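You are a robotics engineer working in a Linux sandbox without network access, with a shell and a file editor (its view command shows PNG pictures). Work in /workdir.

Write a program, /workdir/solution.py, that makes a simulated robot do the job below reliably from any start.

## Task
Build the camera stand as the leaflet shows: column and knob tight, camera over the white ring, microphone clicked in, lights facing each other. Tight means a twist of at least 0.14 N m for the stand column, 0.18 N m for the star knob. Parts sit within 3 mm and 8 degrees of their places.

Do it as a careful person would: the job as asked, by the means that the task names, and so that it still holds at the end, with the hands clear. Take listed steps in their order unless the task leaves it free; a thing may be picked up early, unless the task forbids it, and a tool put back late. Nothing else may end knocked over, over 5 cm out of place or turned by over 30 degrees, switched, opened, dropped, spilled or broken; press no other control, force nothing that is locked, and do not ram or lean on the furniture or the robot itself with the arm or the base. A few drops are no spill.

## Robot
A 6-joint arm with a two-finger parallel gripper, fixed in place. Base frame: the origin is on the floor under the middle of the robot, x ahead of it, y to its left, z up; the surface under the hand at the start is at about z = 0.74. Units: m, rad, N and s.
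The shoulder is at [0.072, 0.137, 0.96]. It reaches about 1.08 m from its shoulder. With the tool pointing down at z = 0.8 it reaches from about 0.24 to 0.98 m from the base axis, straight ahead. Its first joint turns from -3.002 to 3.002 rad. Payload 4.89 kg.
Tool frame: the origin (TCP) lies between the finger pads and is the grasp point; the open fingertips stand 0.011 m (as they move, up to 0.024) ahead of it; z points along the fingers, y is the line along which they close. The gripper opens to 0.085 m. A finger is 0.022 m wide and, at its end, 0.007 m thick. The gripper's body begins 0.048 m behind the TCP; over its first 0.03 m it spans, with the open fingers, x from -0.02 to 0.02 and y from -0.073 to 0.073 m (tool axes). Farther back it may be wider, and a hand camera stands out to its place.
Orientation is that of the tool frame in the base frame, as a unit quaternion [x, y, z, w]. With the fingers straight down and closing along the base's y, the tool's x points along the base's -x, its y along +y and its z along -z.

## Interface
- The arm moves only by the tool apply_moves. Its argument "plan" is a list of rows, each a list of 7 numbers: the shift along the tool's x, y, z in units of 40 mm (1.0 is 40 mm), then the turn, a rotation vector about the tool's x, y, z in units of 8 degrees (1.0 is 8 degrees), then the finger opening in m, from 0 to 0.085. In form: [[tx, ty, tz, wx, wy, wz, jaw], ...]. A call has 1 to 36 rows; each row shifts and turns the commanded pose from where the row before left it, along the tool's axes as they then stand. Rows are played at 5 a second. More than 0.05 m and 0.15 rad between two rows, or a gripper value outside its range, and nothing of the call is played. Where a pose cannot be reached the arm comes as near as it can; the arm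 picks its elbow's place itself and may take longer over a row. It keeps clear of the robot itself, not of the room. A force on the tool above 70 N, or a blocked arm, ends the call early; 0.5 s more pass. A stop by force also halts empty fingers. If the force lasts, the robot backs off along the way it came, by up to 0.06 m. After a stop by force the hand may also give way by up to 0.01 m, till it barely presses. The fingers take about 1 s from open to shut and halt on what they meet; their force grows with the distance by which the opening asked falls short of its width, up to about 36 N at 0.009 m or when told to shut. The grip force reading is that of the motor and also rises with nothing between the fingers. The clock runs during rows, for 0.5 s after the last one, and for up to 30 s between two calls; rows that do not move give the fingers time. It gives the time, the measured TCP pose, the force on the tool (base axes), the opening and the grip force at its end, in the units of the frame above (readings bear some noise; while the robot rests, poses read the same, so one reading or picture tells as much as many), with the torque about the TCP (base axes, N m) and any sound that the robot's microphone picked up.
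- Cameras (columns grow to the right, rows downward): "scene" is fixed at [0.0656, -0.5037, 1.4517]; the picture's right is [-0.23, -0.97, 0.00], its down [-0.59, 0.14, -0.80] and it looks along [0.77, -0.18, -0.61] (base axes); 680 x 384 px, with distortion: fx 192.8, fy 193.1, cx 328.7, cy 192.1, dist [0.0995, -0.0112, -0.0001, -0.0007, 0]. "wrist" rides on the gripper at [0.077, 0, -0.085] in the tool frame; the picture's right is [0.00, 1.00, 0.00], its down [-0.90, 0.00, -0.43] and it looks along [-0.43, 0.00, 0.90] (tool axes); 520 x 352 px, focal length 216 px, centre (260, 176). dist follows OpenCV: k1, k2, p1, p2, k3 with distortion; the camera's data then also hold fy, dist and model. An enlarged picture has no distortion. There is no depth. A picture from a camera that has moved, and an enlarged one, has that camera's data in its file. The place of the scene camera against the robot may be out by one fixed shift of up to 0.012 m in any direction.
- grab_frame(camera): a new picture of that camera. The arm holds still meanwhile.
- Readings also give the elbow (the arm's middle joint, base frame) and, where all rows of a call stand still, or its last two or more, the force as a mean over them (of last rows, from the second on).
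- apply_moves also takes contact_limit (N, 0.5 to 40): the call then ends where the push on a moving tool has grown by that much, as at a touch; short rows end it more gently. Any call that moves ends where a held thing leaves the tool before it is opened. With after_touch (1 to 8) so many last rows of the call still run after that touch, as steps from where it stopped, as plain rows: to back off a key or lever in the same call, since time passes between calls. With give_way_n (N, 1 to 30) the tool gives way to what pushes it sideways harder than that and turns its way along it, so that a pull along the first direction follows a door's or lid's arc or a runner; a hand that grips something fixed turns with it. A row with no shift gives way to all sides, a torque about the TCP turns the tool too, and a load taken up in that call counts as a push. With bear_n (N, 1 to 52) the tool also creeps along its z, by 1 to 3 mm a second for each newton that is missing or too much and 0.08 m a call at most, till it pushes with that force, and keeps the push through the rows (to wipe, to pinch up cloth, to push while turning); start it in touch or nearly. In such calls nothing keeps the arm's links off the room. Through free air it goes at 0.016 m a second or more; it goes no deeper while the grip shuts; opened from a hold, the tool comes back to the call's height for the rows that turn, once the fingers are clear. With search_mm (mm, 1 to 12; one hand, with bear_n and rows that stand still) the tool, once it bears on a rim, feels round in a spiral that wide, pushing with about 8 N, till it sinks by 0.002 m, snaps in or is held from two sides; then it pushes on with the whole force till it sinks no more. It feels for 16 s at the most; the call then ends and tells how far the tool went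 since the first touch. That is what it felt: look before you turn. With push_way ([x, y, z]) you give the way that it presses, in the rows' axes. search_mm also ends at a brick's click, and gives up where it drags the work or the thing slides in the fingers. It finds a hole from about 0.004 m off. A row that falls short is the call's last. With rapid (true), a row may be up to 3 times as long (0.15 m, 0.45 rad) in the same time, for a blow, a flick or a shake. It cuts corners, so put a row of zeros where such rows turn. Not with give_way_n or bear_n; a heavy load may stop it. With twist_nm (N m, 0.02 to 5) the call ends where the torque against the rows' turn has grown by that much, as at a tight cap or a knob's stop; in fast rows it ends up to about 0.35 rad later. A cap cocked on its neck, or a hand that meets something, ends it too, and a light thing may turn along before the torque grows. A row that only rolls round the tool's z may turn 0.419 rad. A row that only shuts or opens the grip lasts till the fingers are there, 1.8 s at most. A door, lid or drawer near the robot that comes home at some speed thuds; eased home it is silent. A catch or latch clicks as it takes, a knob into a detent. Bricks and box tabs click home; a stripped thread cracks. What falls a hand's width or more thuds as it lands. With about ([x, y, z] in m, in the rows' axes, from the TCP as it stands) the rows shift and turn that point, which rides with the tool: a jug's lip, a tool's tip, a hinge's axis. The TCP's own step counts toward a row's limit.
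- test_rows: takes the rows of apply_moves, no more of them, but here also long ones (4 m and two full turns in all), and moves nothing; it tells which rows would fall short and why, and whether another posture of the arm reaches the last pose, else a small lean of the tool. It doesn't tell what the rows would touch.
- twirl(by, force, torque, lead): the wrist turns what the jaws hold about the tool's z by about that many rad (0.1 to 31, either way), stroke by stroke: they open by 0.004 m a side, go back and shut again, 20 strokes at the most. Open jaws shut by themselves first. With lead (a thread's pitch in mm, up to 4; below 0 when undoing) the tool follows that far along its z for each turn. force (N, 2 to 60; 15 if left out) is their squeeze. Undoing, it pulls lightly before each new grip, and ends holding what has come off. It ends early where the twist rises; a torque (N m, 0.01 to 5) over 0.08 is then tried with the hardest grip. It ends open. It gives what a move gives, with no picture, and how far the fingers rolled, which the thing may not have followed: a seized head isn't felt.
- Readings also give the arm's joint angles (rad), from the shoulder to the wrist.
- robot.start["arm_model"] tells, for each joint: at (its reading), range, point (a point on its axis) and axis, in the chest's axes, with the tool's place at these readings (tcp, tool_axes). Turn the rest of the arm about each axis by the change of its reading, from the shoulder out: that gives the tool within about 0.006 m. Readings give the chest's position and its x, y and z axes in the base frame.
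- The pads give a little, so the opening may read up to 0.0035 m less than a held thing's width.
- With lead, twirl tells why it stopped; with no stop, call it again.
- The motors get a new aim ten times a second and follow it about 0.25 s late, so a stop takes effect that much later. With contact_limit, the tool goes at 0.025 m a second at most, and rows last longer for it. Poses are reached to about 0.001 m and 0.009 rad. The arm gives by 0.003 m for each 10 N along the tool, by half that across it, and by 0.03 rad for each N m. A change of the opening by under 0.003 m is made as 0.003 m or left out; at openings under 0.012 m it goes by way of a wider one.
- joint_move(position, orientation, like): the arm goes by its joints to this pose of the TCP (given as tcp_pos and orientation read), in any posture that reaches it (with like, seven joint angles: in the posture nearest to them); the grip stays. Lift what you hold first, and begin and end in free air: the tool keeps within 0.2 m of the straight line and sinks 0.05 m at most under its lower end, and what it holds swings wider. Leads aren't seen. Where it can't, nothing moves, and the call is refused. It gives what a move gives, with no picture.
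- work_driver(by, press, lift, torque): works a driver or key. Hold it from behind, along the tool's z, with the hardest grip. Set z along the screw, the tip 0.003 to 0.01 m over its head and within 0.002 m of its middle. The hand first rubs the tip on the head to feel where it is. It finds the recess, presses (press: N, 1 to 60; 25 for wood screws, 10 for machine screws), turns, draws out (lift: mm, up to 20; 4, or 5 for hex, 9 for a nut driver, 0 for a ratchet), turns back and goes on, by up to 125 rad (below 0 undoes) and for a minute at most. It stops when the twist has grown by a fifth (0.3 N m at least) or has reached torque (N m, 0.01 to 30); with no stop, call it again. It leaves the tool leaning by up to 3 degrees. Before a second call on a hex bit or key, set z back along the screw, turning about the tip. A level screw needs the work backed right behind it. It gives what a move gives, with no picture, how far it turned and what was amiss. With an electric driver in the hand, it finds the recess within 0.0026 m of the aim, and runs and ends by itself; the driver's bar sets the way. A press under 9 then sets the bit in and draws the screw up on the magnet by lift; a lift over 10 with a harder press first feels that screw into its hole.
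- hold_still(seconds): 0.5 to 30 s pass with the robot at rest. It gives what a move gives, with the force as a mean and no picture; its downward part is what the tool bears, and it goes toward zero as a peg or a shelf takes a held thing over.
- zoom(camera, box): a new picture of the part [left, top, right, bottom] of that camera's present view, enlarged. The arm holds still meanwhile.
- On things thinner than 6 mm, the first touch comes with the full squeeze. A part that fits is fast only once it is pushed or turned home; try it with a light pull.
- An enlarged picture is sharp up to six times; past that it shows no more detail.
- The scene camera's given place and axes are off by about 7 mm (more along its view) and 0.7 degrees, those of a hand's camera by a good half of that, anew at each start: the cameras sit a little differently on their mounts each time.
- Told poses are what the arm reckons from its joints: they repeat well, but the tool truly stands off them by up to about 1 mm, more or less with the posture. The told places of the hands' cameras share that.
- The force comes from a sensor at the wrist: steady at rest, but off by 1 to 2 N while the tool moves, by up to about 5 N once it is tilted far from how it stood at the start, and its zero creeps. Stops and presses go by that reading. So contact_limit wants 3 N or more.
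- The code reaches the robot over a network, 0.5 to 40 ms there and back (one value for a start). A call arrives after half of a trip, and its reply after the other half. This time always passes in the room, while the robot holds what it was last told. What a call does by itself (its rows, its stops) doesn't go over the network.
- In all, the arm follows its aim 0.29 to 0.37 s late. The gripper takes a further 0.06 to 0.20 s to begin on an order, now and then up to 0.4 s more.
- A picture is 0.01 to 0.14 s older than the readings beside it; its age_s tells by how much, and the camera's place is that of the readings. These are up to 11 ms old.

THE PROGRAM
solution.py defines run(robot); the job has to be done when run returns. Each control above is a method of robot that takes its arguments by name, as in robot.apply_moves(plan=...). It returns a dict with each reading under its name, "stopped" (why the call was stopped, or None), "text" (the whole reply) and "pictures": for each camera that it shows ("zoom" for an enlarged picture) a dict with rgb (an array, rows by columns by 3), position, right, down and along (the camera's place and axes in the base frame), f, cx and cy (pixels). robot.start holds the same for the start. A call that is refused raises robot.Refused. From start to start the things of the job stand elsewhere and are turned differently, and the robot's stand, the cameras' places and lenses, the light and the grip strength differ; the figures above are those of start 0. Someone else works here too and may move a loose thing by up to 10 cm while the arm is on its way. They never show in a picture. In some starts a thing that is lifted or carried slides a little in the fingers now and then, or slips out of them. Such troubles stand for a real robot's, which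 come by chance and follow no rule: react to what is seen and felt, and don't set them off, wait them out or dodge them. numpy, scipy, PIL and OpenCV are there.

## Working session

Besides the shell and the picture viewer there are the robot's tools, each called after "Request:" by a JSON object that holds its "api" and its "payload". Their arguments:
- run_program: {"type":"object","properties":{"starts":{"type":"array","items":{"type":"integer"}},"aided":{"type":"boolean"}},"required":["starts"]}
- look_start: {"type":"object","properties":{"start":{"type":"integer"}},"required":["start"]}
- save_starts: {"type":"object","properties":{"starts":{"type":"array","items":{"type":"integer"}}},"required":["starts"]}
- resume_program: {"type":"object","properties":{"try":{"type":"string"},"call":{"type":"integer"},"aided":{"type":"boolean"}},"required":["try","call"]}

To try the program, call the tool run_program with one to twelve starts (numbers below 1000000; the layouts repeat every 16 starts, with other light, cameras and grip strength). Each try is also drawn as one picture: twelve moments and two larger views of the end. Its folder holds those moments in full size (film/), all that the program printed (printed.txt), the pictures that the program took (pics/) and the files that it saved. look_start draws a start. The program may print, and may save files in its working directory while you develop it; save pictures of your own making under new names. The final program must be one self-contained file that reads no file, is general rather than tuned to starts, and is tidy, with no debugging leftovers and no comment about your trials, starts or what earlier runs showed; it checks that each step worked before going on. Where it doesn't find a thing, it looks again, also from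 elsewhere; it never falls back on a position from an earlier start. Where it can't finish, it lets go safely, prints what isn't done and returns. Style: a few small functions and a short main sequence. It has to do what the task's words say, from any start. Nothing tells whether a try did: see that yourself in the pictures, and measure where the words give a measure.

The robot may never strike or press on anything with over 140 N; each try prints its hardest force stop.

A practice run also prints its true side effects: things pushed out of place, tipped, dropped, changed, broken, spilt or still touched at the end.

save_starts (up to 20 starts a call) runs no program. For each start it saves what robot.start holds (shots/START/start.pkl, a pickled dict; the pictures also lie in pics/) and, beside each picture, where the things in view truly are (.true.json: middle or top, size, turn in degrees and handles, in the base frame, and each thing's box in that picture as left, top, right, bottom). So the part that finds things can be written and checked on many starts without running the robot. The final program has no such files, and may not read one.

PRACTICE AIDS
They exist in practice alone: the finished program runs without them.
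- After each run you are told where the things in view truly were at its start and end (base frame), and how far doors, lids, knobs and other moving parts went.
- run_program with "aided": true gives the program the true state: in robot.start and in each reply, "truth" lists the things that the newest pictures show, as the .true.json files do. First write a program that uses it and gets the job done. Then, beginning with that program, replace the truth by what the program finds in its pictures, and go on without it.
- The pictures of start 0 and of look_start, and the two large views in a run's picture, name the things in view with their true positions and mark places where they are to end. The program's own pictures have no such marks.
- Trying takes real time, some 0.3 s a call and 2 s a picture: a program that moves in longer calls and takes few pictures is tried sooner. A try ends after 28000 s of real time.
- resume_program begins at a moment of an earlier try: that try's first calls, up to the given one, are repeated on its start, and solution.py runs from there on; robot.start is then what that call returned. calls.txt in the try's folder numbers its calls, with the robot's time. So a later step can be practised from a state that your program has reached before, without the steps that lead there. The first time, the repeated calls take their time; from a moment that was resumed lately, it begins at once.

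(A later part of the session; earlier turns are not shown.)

View /workdir/dev/m_scene0.png

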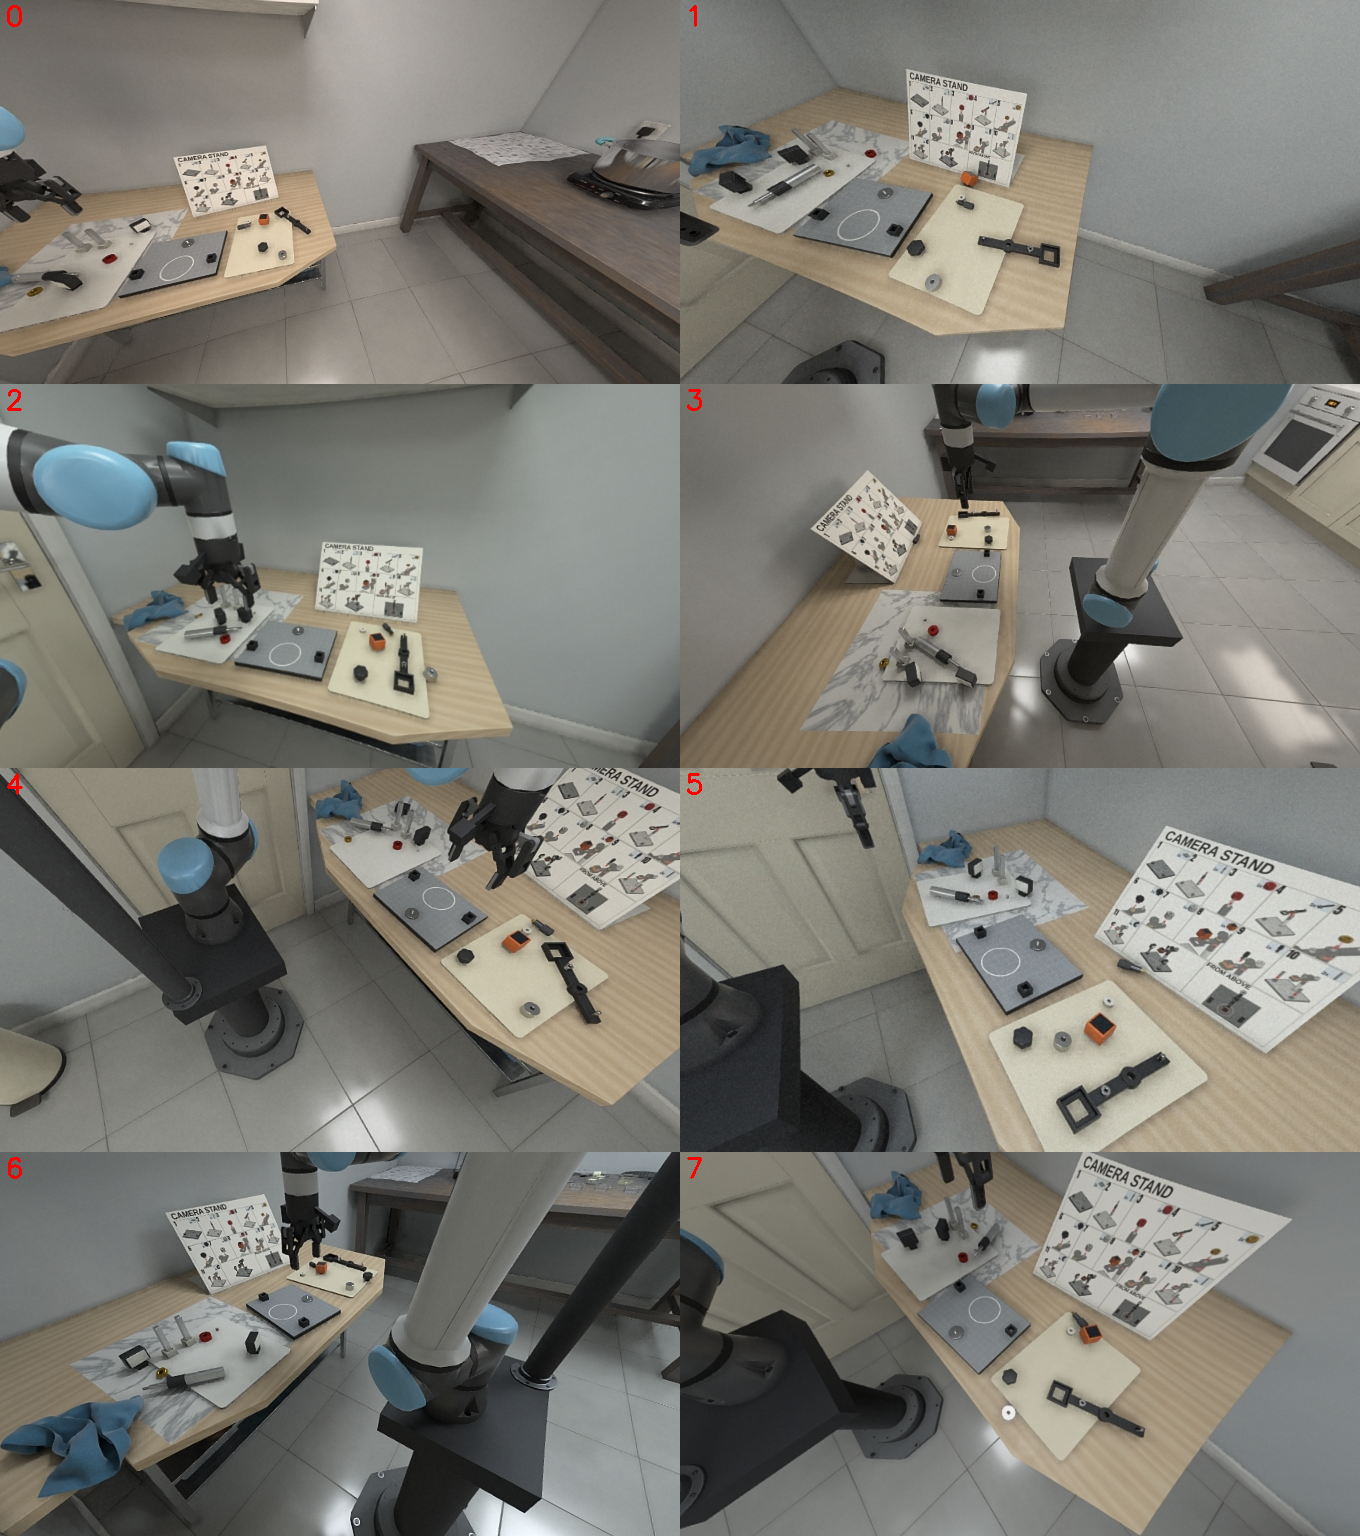

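View /workdir/dev/m_wrist0.png

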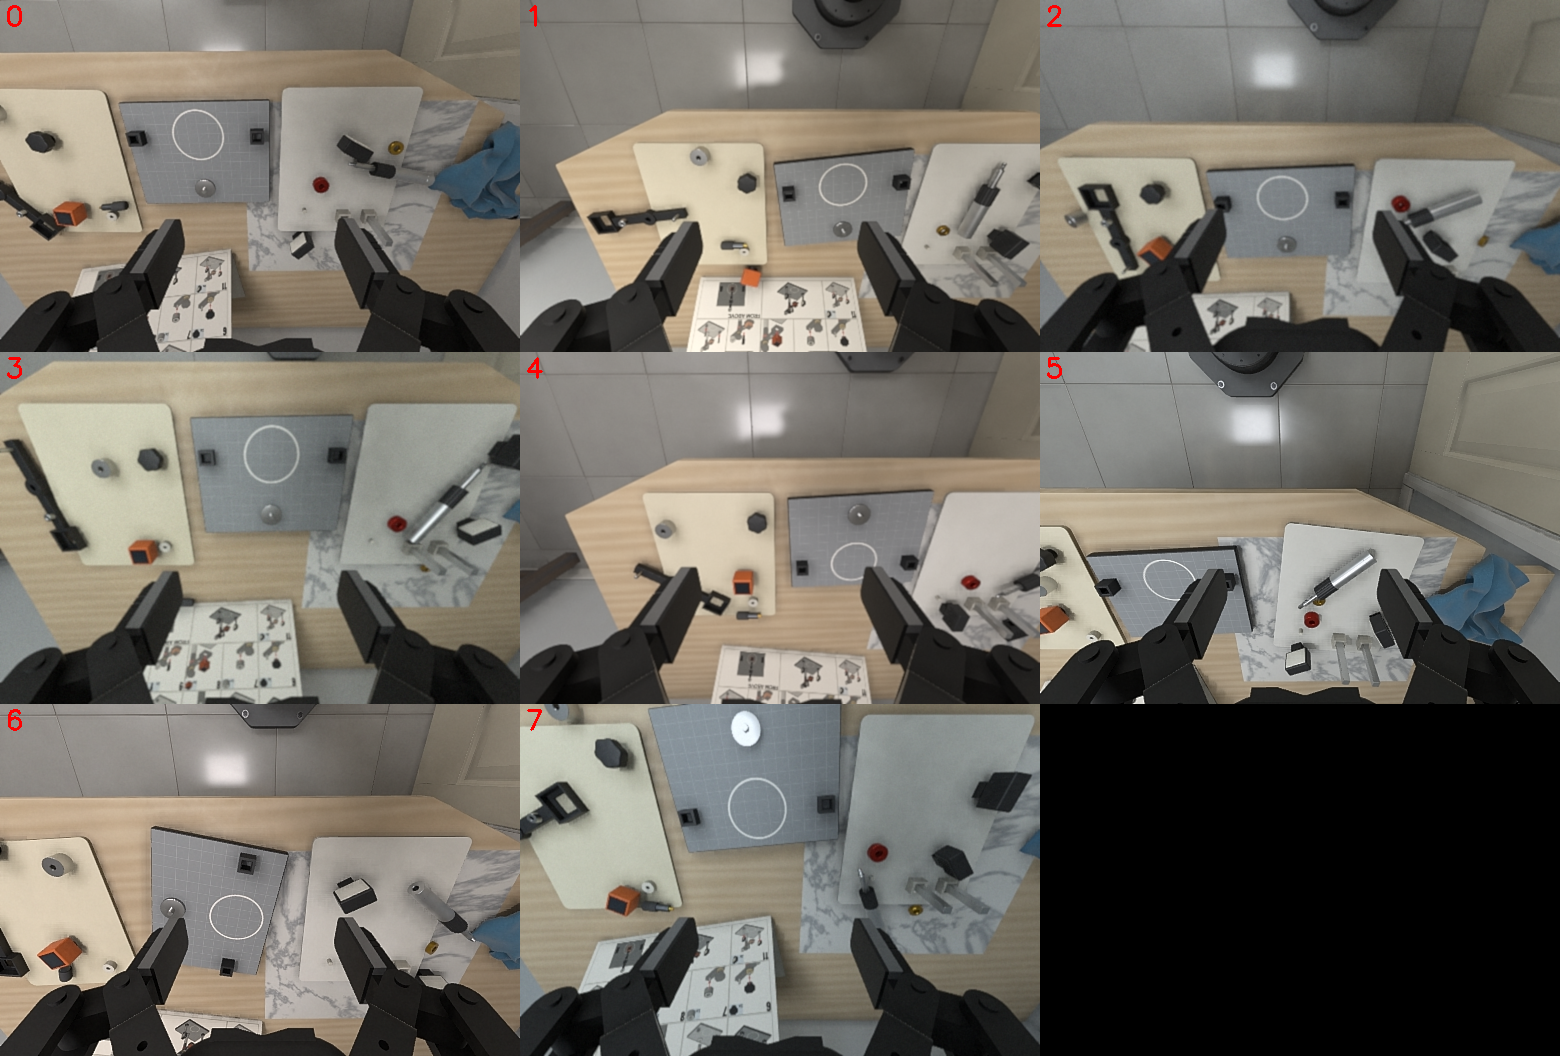

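```bash
cd /workdir; cat > dev/lst.py <<'E'
import json,sys
for s in range(int(sys.argv[1]),int(sys.argv[2])):
    print('start',s)
    seen=[]
    for cam in ['scene','wrist']:
        for t in json.load(open(f'shots/{s}/pics/000_{cam}.true.json'))['things']:
            k=(t['name'],str(t.get('centre')))
            if k in seen: continue
            seen.append(k)
            if 'yaw' in t: print('   ',t['name'],t['centre'],t['yaw'],t['tilt'],t['foot_top_z'])
            else: print('   ',t)
E
python3 dev/lst.py 9 16
cat > solution.py <<'E'
import numpy as np
from scipy.spatial.transform import Rotation as R
def run(robot):
    print(robot.start.get('truth'))
    r=robot.zoom(camera='scene',box=[410,40,680,290])
    r=robot.zoom(camera='scene',box=[420,60,550,160])
E
```

```text
start 9
    camera stand base [0.559, -0.197, 0.76] -173.0 0 [0.74, 0.781]
    stop collar [0.475, 0.218, 0.756] -10.0 0 [0.748, 0.764]
    camera arm [0.581, -0.631, 0.764] 174.0 4 [0.74, 0.789]
    brass washer [0.722, 0.204, 0.752] -1.0 0 [0.748, 0.757]
    counterweight [0.481, -0.585, 0.759] 139.0 0 [0.748, 0.77]
    cube camera [0.741, -0.445, 0.762] -134.0 0 [0.74, 0.784]
    lamp post [0.681, 0.193, 0.798] -92.0 0 [0.748, 0.848]
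    film light [0.614, 0.137, 0.776] -6.0 0 [0.748, 0.804]
    lamp post [0.679, 0.133, 0.798] -92.0 0 [0.748, 0.848]
    film light [0.528, 0.32, 0.754] 172.0 90 [0.74, 0.767]
    stand column [0.704, 0.094, 0.763] 100.0 89 [0.745, 0.781]
    star knob [0.561, -0.407, 0.763] 21.0 0 [0.748, 0.778]
    microphone [0.69, -0.505, 0.759] 17.0 91 [0.748, 0.77]
    {'name': 'blue napkin', 'centre': [0.598, 0.433, 0.758], 'corners': [[0.608, 0.316, 0.741], [0.7, 0.485, 0.741], [0.523, 0.533, 0.743], [0.463, 0.432, 0.745]], 'top_z': 0.802, 'own_corners': [[0.7, 0.485, 0.741], [0.643, 0.392, 0.741], [0.638, 0.376, 0.749], [0.523, 0.533, 0.743]], 'lies_open': 0.25, 'box': [270, 70, 311, 107]}
    white parts board [0.563, 0.117, 0.754] -92.0 0 [0.74, 0.768]
    {'name': 'door lever', 'centre': [0.339, 0.622, 1.021], 'handles': [[0.308, 0.544, 1.022]], 'moves': 'turns', 'axis': [0.0, -1.0, 0.0], 'pivot': [0.378, 0.602, 1.02], 'now': -0.0, 'shut_open': [0.0, 40.0], 'box': [183, 14, 219, 40]}
start 10
    camera stand base [0.75, -0.139, 0.76] -93.0 0 [0.74, 0.781]
    stop collar [0.943, 0.181, 0.752] -139.0 15 [0.738, 0.766]
    camera arm [0.818, -0.575, 0.764] 89.0 17 [0.74, 0.788]
    brass washer [0.731, 0.116, 0.752] -118.0 0 [0.748, 0.757]
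    counterweight [0.752, -0.435, 0.759] 111.0 0 [0.748, 0.77]
    cube camera [0.895, -0.439, 0.77] -10.0 0 [0.748, 0.792]
    lamp post [0.878, 0.24, 0.798] -90.0 0 [0.748, 0.848]
    film light [0.782, 0.27, 0.776] 28.0 0 [0.748, 0.804]
    lamp post [0.878, 0.18, 0.798] -90.0 0 [0.748, 0.848]
    film light [0.925, 0.277, 0.776] 112.0 0 [0.748, 0.804]
    stand column [0.665, 0.178, 0.763] 70.0 89 [0.747, 0.779]
    star knob [0.644, -0.386, 0.763] 140.0 0 [0.748, 0.778]
    microphone [0.817, -0.369, 0.759] 7.0 91 [0.748, 0.77]
start 11
    camera stand base [0.695, -0.189, 0.76] -95.0 0 [0.74, 0.781]
    stop collar [0.694, 0.054, 0.756] -77.0 0 [0.748, 0.764]
    camera arm [0.738, -0.645, 0.763] 119.0 5 [0.739, 0.787]
    brass washer [0.688, 0.257, 0.744] -66.0 0 [0.74, 0.749]
    counterweight [0.677, -0.454, 0.759] 116.0 0 [0.748, 0.77]
    cube camera [0.807, -0.483, 0.77] 178.0 0 [0.748, 0.792]
    lamp post [0.828, 0.19, 0.798] -90.0 0 [0.748, 0.848]
    film light [0.864, 0.306, 0.767] 159.0 90 [0.74, 0.794]
    lamp post [0.828, 0.13, 0.798] -90.0 0 [0.748, 0.848]
    film light [0.655, 0.119, 0.776] -76.0 0 [0.748, 0.804]
    stand column [0.776, 0.191, 0.763] 70.0 89 [0.746, 0.78]
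    star knob [0.709, -0.528, 0.763] 115.0 0 [0.748, 0.778]
    microphone [0.871, -0.492, 0.759] 146.0 91 [0.748, 0.77]
    {'name': 'door lever', 'centre': [0.489, 0.622, 1.021], 'handles': [[0.458, 0.544, 1.022]], 'moves': 'turns', 'axis': [0.0, -1.0, 0.0], 'pivot': [0.528, 0.602, 1.02], 'now': -0.0, 'shut_open': [0.0, 40.0], 'box': [1, 57, 48, 87]}
    {'name': 'blue napkin', 'centre': [0.748, 0.433, 0.759], 'corners': [[0.759, 0.317, 0.741], [0.85, 0.485, 0.741], [0.673, 0.533, 0.743], [0.614, 0.431, 0.745]], 'top_z': 0.802, 'own_corners': [[0.85, 0.485, 0.741], [0.793, 0.392, 0.741], [0.788, 0.377, 0.749], [0.673, 0.533, 0.743]], 'lies_open': 0.25, 'box': [139, 102, 198, 144]}
    white parts board [0.713, 0.11, 0.754] -90.0 0 [0.74, 0.768]
start 12
    camera stand base [0.606, -0.073, 0.76] -169.0 0 [0.74, 0.781]
    stop collar [0.71, 0.304, 0.756] -91.0 0 [0.748, 0.764]
    camera arm [0.661, -0.525, 0.764] -117.0 7 [0.738, 0.791]
    brass washer [0.837, 0.231, 0.749] -65.0 23 [0.738, 0.761]
    counterweight [0.489, -0.392, 0.756] -67.0 22 [0.738, 0.775]
    cube camera [0.714, -0.298, 0.77] 84.0 0 [0.748, 0.792]
    lamp post [0.778, 0.29, 0.798] -90.0 0 [0.748, 0.848]
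    film light [0.871, 0.28, 0.754] -94.0 90 [0.74, 0.767]
    lamp post [0.778, 0.23, 0.798] -90.0 0 [0.748, 0.848]
    film light [0.573, 0.215, 0.776] 47.0 0 [0.748, 0.804]
    stand column [0.681, 0.21, 0.763] -89.0 89 [0.747, 0.779]
    star knob [0.643, -0.367, 0.763] -121.0 0 [0.748, 0.778]
    microphone [0.881, -0.382, 0.751] 147.0 91 [0.735, 0.767]
    cream parts board [0.663, -0.39, 0.75] -90.0 0 [0.74, 0.76]
start 13
    camera stand base [0.645, -0.098, 0.76] -90.0 0 [0.74, 0.781]
    stop collar [0.846, 0.201, 0.748] -144.0 0 [0.74, 0.756]
    camera arm [0.739, -0.498, 0.765] -61.0 0 [0.748, 0.782]
    brass washer [0.582, 0.142, 0.752] 29.0 0 [0.748, 0.757]
    counterweight [0.572, -0.461, 0.759] -107.0 0 [0.748, 0.77]
    cube camera [0.719, -0.298, 0.77] -61.0 0 [0.748, 0.792]
    lamp post [0.777, 0.269, 0.798] -91.0 0 [0.748, 0.848]
    film light [0.672, 0.16, 0.776] -2.0 0 [0.748, 0.804]
    lamp post [0.776, 0.209, 0.798] -91.0 0 [0.748, 0.848]
    film light [0.616, 0.264, 0.776] 16.0 0 [0.748, 0.804]
    stand column [0.72, 0.227, 0.763] -78.0 89 [0.747, 0.779]
    star knob [0.827, -0.257, 0.763] -158.0 0 [0.748, 0.778]
    microphone [0.777, -0.363, 0.759] 148.0 91 [0.748, 0.77]
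start 14
    camera stand base [0.599, -0.13, 0.76] -92.0 0 [0.74, 0.781]
    stop collar [0.787, 0.231, 0.753] -108.0 20 [0.738, 0.768]
    camera arm [0.67, -0.579, 0.764] 120.0 6 [0.739, 0.79]
    brass washer [0.648, 0.085, 0.752] -18.0 0 [0.748, 0.757]
    counterweight [0.486, -0.408, 0.759] -179.0 0 [0.748, 0.77]
    cube camera [0.725, -0.437, 0.77] -50.0 0 [0.748, 0.792]
    lamp post [0.728, 0.24, 0.798] -90.0 0 [0.748, 0.848]
    film light [0.669, 0.182, 0.776] 150.0 0 [0.748, 0.804]
    lamp post [0.728, 0.18, 0.798] -90.0 0 [0.748, 0.848]
    film light [0.584, 0.346, 0.754] -1.0 90 [0.74, 0.767]
    stand column [0.595, 0.114, 0.763] 173.0 89 [0.747, 0.779]
    star knob [0.587, -0.367, 0.763] -111.0 0 [0.748, 0.778]
    microphone [0.691, -0.366, 0.759] 69.0 91 [0.748, 0.77]
    white parts board [0.613, 0.16, 0.754] -90.0 0 [0.74, 0.768]
start 15
    camera stand base [0.654, -0.064, 0.76] 178.0 0 [0.74, 0.781]
    stop collar [0.737, 0.357, 0.748] 63.0 0 [0.74, 0.756]
    camera arm [0.766, -0.517, 0.765] -64.0 0 [0.748, 0.782]
    brass washer [0.879, 0.29, 0.75] 28.0 28 [0.737, 0.763]
    counterweight [0.565, -0.396, 0.759] 173.0 0 [0.748, 0.77]
    cube camera [0.764, -0.292, 0.77] -42.0 0 [0.748, 0.792]
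    lamp post [0.823, 0.288, 0.798] -90.0 0 [0.748, 0.848]
    film light [0.716, 0.191, 0.776] 165.0 0 [0.748, 0.804]
    lamp post [0.823, 0.228, 0.798] -90.0 0 [0.748, 0.848]
    film light [0.71, 0.286, 0.776] 74.0 0 [0.748, 0.804]
    stand column [0.928, 0.383, 0.755] -65.0 89 [0.739, 0.771]
    star knob [0.698, -0.347, 0.763] -1.0 0 [0.748, 0.778]
    microphone [0.825, -0.399, 0.759] -120.0 91 [0.748, 0.77]
    white parts board [0.708, 0.208, 0.754] -90.0 0 [0.74, 0.768]
```

View /workdir/dev/m_wrist1.png

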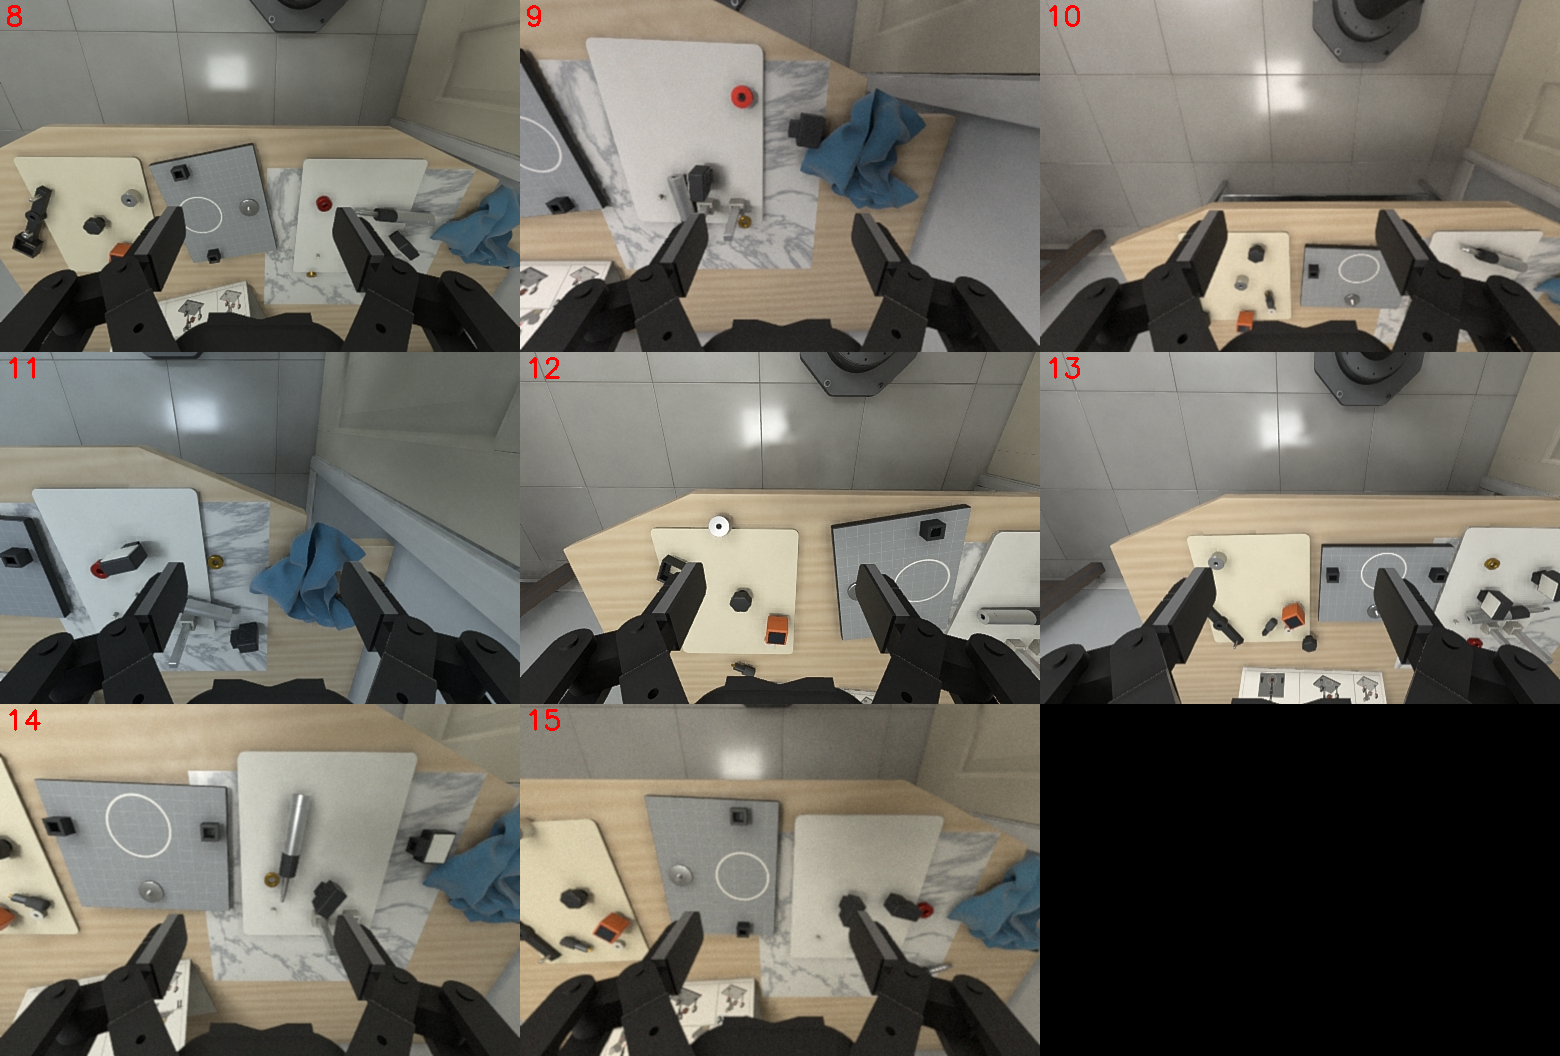

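```bash
cd /workdir; cat > dev/x0.py <<'E'
import numpy as np, cv2, pickle
from scipy.spatial.transform import Rotation as R
class Arm:
    def __init__(s,robot):
        s.robot=robot; s.take(robot.start); s.jaw=0.085
    def take(s,r):
        s.r=r
        if 'tcp_pos' in r:
            s.p=np.array(r['tcp_pos']); s.R=R.from_quat(r['orientation']).as_matrix()
        return r
    def rows(s,p,Rm,jaw,step=0.045,turn=0.14):
        rv=R.from_matrix(s.R.T@Rm).as_rotvec()
        n=int(max(1,np.ceil(np.linalg.norm(p-s.p)/step),np.ceil(np.linalg.norm(rv)/turn)))
        out=[];Rc=s.R.copy()
        for i in range(n):
            out.append([*(Rc.T@(p-s.p)/n/0.04),*(rv/n/np.radians(8)),jaw])
            Rc=Rc@R.from_rotvec(rv/n).as_matrix()
        return [[float(v) for v in r] for r in out]
    def go(s,p,Rm,jaw=None,**k):
        if jaw is not None: s.jaw=jaw
        rows=s.rows(np.array(p,float),Rm,s.jaw)
        for i in range(0,len(rows),36):
            r=s.take(s.robot.apply_moves(plan=rows[i:i+36],**k))
        return r
DOWN=np.diag([-1.,1,-1])
def rot(ax,deg): return R.from_rotvec(np.array(ax,float)*np.radians(deg)).as_matrix()
E
cat dev/x0.py > solution.py; cat >> solution.py <<'E'
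def run(robot):
    a=Arm(robot)
    print(robot.start.get('truth'))
    r=a.go([0.68,-0.28,1.03],rot([0,1,0],-45)@DOWN)
    print(r.keys(), r['pictures'].keys(), r['text'])
    r=robot.grab_frame(camera='wrist')
    print(r.keys(), r['text'])
    for x in (110,260):
        for y in (0,100):
            r=robot.zoom(camera='wrist',box=[x,y,x+150,y+102])
    print(r.keys(), r['text'], {k:(v if k!='rgb' else v.shape) for k,v in r['pictures']['zoom'].items()})
E
```

```text
(no output)
```

Request:
{"api": "run_program", "payload": {"starts": [1], "aided": true}}

```text
start 1: the program ran to its end; ended at 2 s after 6 calls; force stops 0; side effects: none; picture: runs/003_start1/film.png
truly, at the start (base frame, m): camera stand base middle [0.58, -0.139, 0.76], turned -83.0 degrees; stop collar middle [0.796, 0.074, 0.748], turned 54.0 degrees; camera arm middle [0.624, -0.599, 0.763], turned 10.0 degrees; brass washer middle [0.661, 0.113, 0.752], turned -32.0 degrees; counterweight middle [0.47, -0.434, 0.759], turned 113.0 degrees; cube camera middle [0.801, -0.352, 0.764], turned 69.0 degrees; lamp post middle [0.728, 0.24, 0.798], turned -90.0 degrees; film light middle [0.674, 0.246, 0.776], turned 159.0 degrees; lamp post middle [0.728, 0.18, 0.798], turned -90.0 degrees; film light middle [0.525, 0.269, 0.776], turned -121.0 degrees; stand column middle [0.574, 0.163, 0.763], turned -3.0 degrees; star knob middle [0.526, -0.344, 0.763], turned -154.0 degrees; microphone middle [0.701, -0.388, 0.759], turned -177.0 degrees; cream parts board middle [0.613, -0.44, 0.75], turned -90.0 degrees
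truly, at the end (base frame, m): camera stand base middle [0.58, -0.139, 0.76], turned -83.0 degrees; stop collar middle [0.796, 0.074, 0.748], turned 54.0 degrees; camera arm middle [0.624, -0.599, 0.763], turned 10.0 degrees; brass washer middle [0.661, 0.113, 0.752], turned -32.0 degrees; counterweight middle [0.47, -0.434, 0.759], turned 113.0 degrees; cube camera middle [0.801, -0.352, 0.764], turned 69.0 degrees; lamp post middle [0.728, 0.24, 0.798], turned -90.0 degrees; film light middle [0.674, 0.246, 0.776], turned 159.0 degrees; lamp post middle [0.728, 0.18, 0.798], turned -90.0 degrees; film light middle [0.525, 0.269, 0.776], turned -121.0 degrees; stand column middle [0.574, 0.163, 0.763], turned -3.0 degrees; star knob middle [0.526, -0.344, 0.763], turned -154.0 degrees; microphone middle [0.701, -0.388, 0.759], turned -177.0 degrees; camera stand leaflet middle [0.927, -0.284, 0.873], turned -90.0 degrees; cream parts board middle [0.613, -0.44, 0.75], turned -90.0 degrees
lt': 0, 'foot_top_z': [0.748, 0.77]}, {'name': 'cube camera', 'centre': [0.801, -0.352, 0.764], 'size': [0.042, 0.042, 0.044], 'yaw': 69.0, 'tilt': 40, 'foot_top_z': [0.734, 0.795]}, {'name': 'lamp post', 'centre': [0.728, 0.24, 0.798], 'size': [0.014, 0.014, 0.1], 'yaw': -90.0, 'tilt': 0, 'foot_top_z': [0.748, 0.848]}, {'name': 'film light', 'centre': [0.674, 0.246, 0.776], 'size': [0.054, 0.028, 0.056], 'yaw': 159.0, 'tilt': 0, 'foot_top_z': [0.748, 0.804]}, {'name': 'lamp post', 'centre': [0.728, 0.18, 0.798], 'size': [0.014, 0.014, 0.1], 'yaw': -90.0, 'tilt': 0, 'foot_top_z': [0.748, 0.848]}, {'name': 'film light', 'centre': [0.525, 0.269, 0.776], 'size': [0.054, 0.028, 0.056], 'yaw': -121.0, 'tilt': 0, 'foot_top_z': [0.748, 0.804]}, {'name': 'stand column', 'centre': [0.574, 0.163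, 0.763], 'size': [0.03, 0.03, 0.185], 'yaw': -3.0, 'tilt': 89, 'foot_top_z': [0.747, 0.779]}, {'name': 'star knob', 'centre': [0.526, -0.344, 0.763], 'size': [0.042, 0.042, 0.03], 'yaw': -154.0, 'tilt': 0, 'foot_top_z': [0.748, 0.778]}, {'name': 'microphone', 'centre': [0.701, -0.388, 0.759], 'size': [0.022, 0.022, 0.064], 'yaw': -177.0, 'tilt': 91, 'foot_top_z': [0.746, 0.772]}, {'name': 'cream parts board', 'centre': [0.613, -0.44, 0.75], 'size': [0.26, 0.33, 0.02], 'yaw': -90.0, 'tilt': 0, 'foot_top_z': [0.74, 0.76]}]
dict_keys(['stopped', 'text', 'time_s', 'tcp_pos', 'orientation', 'force', 'moment', 'grip_width', 'finger_force', 'joint angles', 'elbow', "joints allow a turn about the tool's z of", 'chest position', 'chest axes', 'truth', 'pictures']) dict_keys([]) time_s: 2.3
tcp_pos: [0.6796, -0.2796, 1.0305]
orientation: [-0.001, 0.925, 0.0, 0.381]
force: [0.2, 2.6, 0.4]
moment: [-0.31, 0.05, -0.25]
grip_width: 0.0853
finger_force: 0.0
joint angles: [-0.813, 0.257, 0.0, 1.925, 2.78, 1.033, -0.644]
elbow: [0.139, -0.0738, 1.3711]
joints allow a turn about the tool's z of: [3.665, -2.269]
chest position: [-0.0001, 0.0, 0.9598]
chest axes: [[1.0, 0.0, 0.0], [0.0, 1.0, 0.0], [0.0, 0.0, 1.0]]
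dict_keys(['stopped', 'text', 'taken', 'truth', 'pictures']) taken
dict_keys(['stopped', 'text', '3.45 times; it has an f, cx and cy of its own', 'truth', 'pictures']) 3.45 times; it has an f, cx and cy of its own {'position': array([ 0.5659, -0.2799,  1.036 ]), 'right': array([-6.e-04,  1.e+00,  4.e-04]), 'down': array([ 3.363e-01, -1.000e-04,  9.418e-01]), 'along': array([ 9.418e-01,  7.000e-04, -3.363e-01]), 'f': 746.6, 'cx': 1.2, 'cy': 262.3, 'age_s': 0.035, 'rgb': (352, 520, 3)}
```

```bash
cd /workdir; ls -R runs/003_start1; cat runs/003_start1/calls.txt | cut -c1-300; cat > dev/tile.py <<'E'
import sys,cv2,numpy as np
out=sys.argv[1]; cols=int(sys.argv[2]); sc=float(sys.argv[3])
ims=[cv2.imread(f) for f in sys.argv[4:]]
h=max(i.shape[0] for i in ims);w=max(i.shape[1] for i in ims)
ims=[cv2.copyMakeBorder(i,0,h-i.shape[0],0,w-i.shape[1],0) for i in ims]
while len(ims)%cols: ims.append(ims[0]*0)
m=np.vstack([np.hstack(ims[i:i+cols]) for i in range(0,len(ims),cols)])
cv2.imwrite(out,cv2.resize(m,None,fx=sc,fy=sc,interpolation=cv2.INTER_CUBIC if sc>1 else cv2.INTER_AREA))
E
python3 dev/tile.py dev/t.png 3 1 runs/003_start1/pics/*wrist.png runs/003_start1/pics/*zoom*.png
```

```text
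runs/003_start1:
calls.txt
film
film.png
pics
printed.txt
solution.py

runs/003_start1/film:
00_0s.png
01_0s.png
02_0s.png
03_0s.png
04_0s.png
05_0s.png
06_2s.png
07_2s.png
08_2s.png
09_2s.png
10_2s.png
11_2s.png

runs/003_start1/pics:
000_scene.json
000_scene.png
000_wrist.json
000_wrist.png
002_wrist.json
002_wrist.png
003_zoom.json
003_zoom.png
004_zoom.json
004_zoom.png
005_zoom.json
005_zoom.png
006_zoom.json
006_zoom.png
1 2.3 s apply_moves
2 2.3 s grab_frame
3 2.3 s zoom
4 2.3 s zoom
5 2.3 s zoom
6 2.4 s zoom
```

View /workdir/dev/t.png

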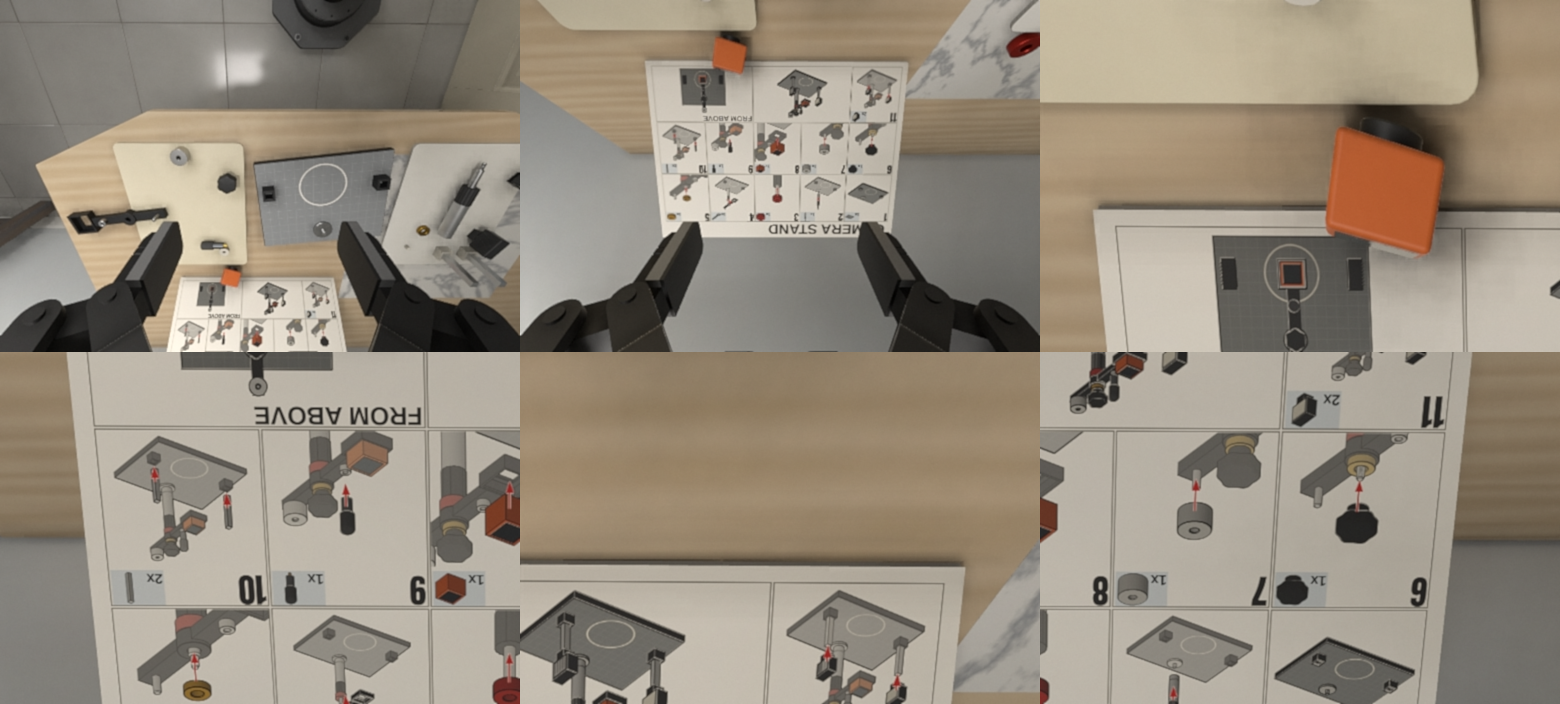

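```bash
cd /workdir; cat dev/x0.py > solution.py; cat >> solution.py <<'E'
def run(robot):
    a=Arm(robot)
    r=a.go([0.68,-0.28,1.03],rot([0,1,0],-45)@DOWN)
    P=[]
    for y in (60,118,176):
        for x in (125,212,299):
            r=robot.zoom(camera='wrist',box=[x,y,x+87,y+59]); P.append(r['pictures']['zoom'])
            print(r['text'],P[-1]['rgb'].shape,P[-1]['f'],P[-1]['cx'],P[-1]['cy'])
    m=np.vstack([np.hstack([p['rgb'] for p in P[i:i+3]]) for i in (0,3,6)])
    cv2.imwrite('leaflet.png',m[::-1,::-1,::-1])
E
```

```text
(no output)
```

Request:
{"api": "run_program", "payload": {"starts": [1]}}

```text
start 1: the program ran to its end; ended at 2 s after 10 calls; force stops 0; side effects: none; picture: runs/004_start1/film.png
truly, at the start (base frame, m): camera stand base middle [0.58, -0.139, 0.76], turned -83.0 degrees; stop collar middle [0.796, 0.074, 0.748], turned 54.0 degrees; camera arm middle [0.624, -0.599, 0.763], turned 10.0 degrees; brass washer middle [0.661, 0.113, 0.752], turned -32.0 degrees; counterweight middle [0.47, -0.434, 0.759], turned 113.0 degrees; cube camera middle [0.801, -0.352, 0.764], turned 69.0 degrees; lamp post middle [0.728, 0.24, 0.798], turned -90.0 degrees; film light middle [0.674, 0.246, 0.776], turned 159.0 degrees; lamp post middle [0.728, 0.18, 0.798], turned -90.0 degrees; film light middle [0.525, 0.269, 0.776], turned -121.0 degrees; stand column middle [0.574, 0.163, 0.763], turned -3.0 degrees; star knob middle [0.526, -0.344, 0.763], turned -154.0 degrees; microphone middle [0.701, -0.388, 0.759], turned -177.0 degrees; cream parts board middle [0.613, -0.44, 0.75], turned -90.0 degrees
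truly, at the end (base frame, m): camera stand base middle [0.58, -0.139, 0.76], turned -83.0 degrees; stop collar middle [0.796, 0.074, 0.748], turned 54.0 degrees; camera arm middle [0.624, -0.599, 0.763], turned 10.0 degrees; brass washer middle [0.661, 0.113, 0.752], turned -32.0 degrees; counterweight middle [0.47, -0.434, 0.759], turned 113.0 degrees; cube camera middle [0.801, -0.352, 0.764], turned 69.0 degrees; lamp post middle [0.728, 0.24, 0.798], turned -90.0 degrees; film light middle [0.674, 0.246, 0.776], turned 159.0 degrees; lamp post middle [0.728, 0.18, 0.798], turned -90.0 degrees; film light middle [0.525, 0.269, 0.776], turned -121.0 degrees; stand column middle [0.574, 0.163, 0.763], turned -3.0 degrees; star knob middle [0.526, -0.344, 0.763], turned -154.0 degrees; microphone middle [0.701, -0.388, 0.759], turned -177.0 degrees; camera stand leaflet middle [0.927, -0.284, 0.873], turned -90.0 degrees; cream parts board middle [0.613, -0.44, 0.75], turned -90.0 degrees
5.97 times; it has an f, cx and cy of its own (352, 520, 3) 1290.7 805.9 692.1
5.97 times; it has an f, cx and cy of its own (352, 520, 3) 1290.7 286.8 692.1
5.97 times; it has an f, cx and cy of its own (352, 520, 3) 1290.7 -232.2 692.1
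5.97 times; it has an f, cx and cy of its own (352, 520, 3) 1290.7 805.9 346.0
5.97 times; it has an f, cx and cy of its own (352, 520, 3) 1290.7 286.8 346.0
5.97 times; it has an f, cx and cy of its own (352, 520, 3) 1290.7 -232.2 346.0
5.97 times; it has an f, cx and cy of its own (352, 520, 3) 1290.7 805.9 0.0
5.97 times; it has an f, cx and cy of its own (352, 520, 3) 1290.7 286.8 0.0
5.97 times; it has an f, cx and cy of its own (352, 520, 3) 1290.7 -232.2 0.0
```

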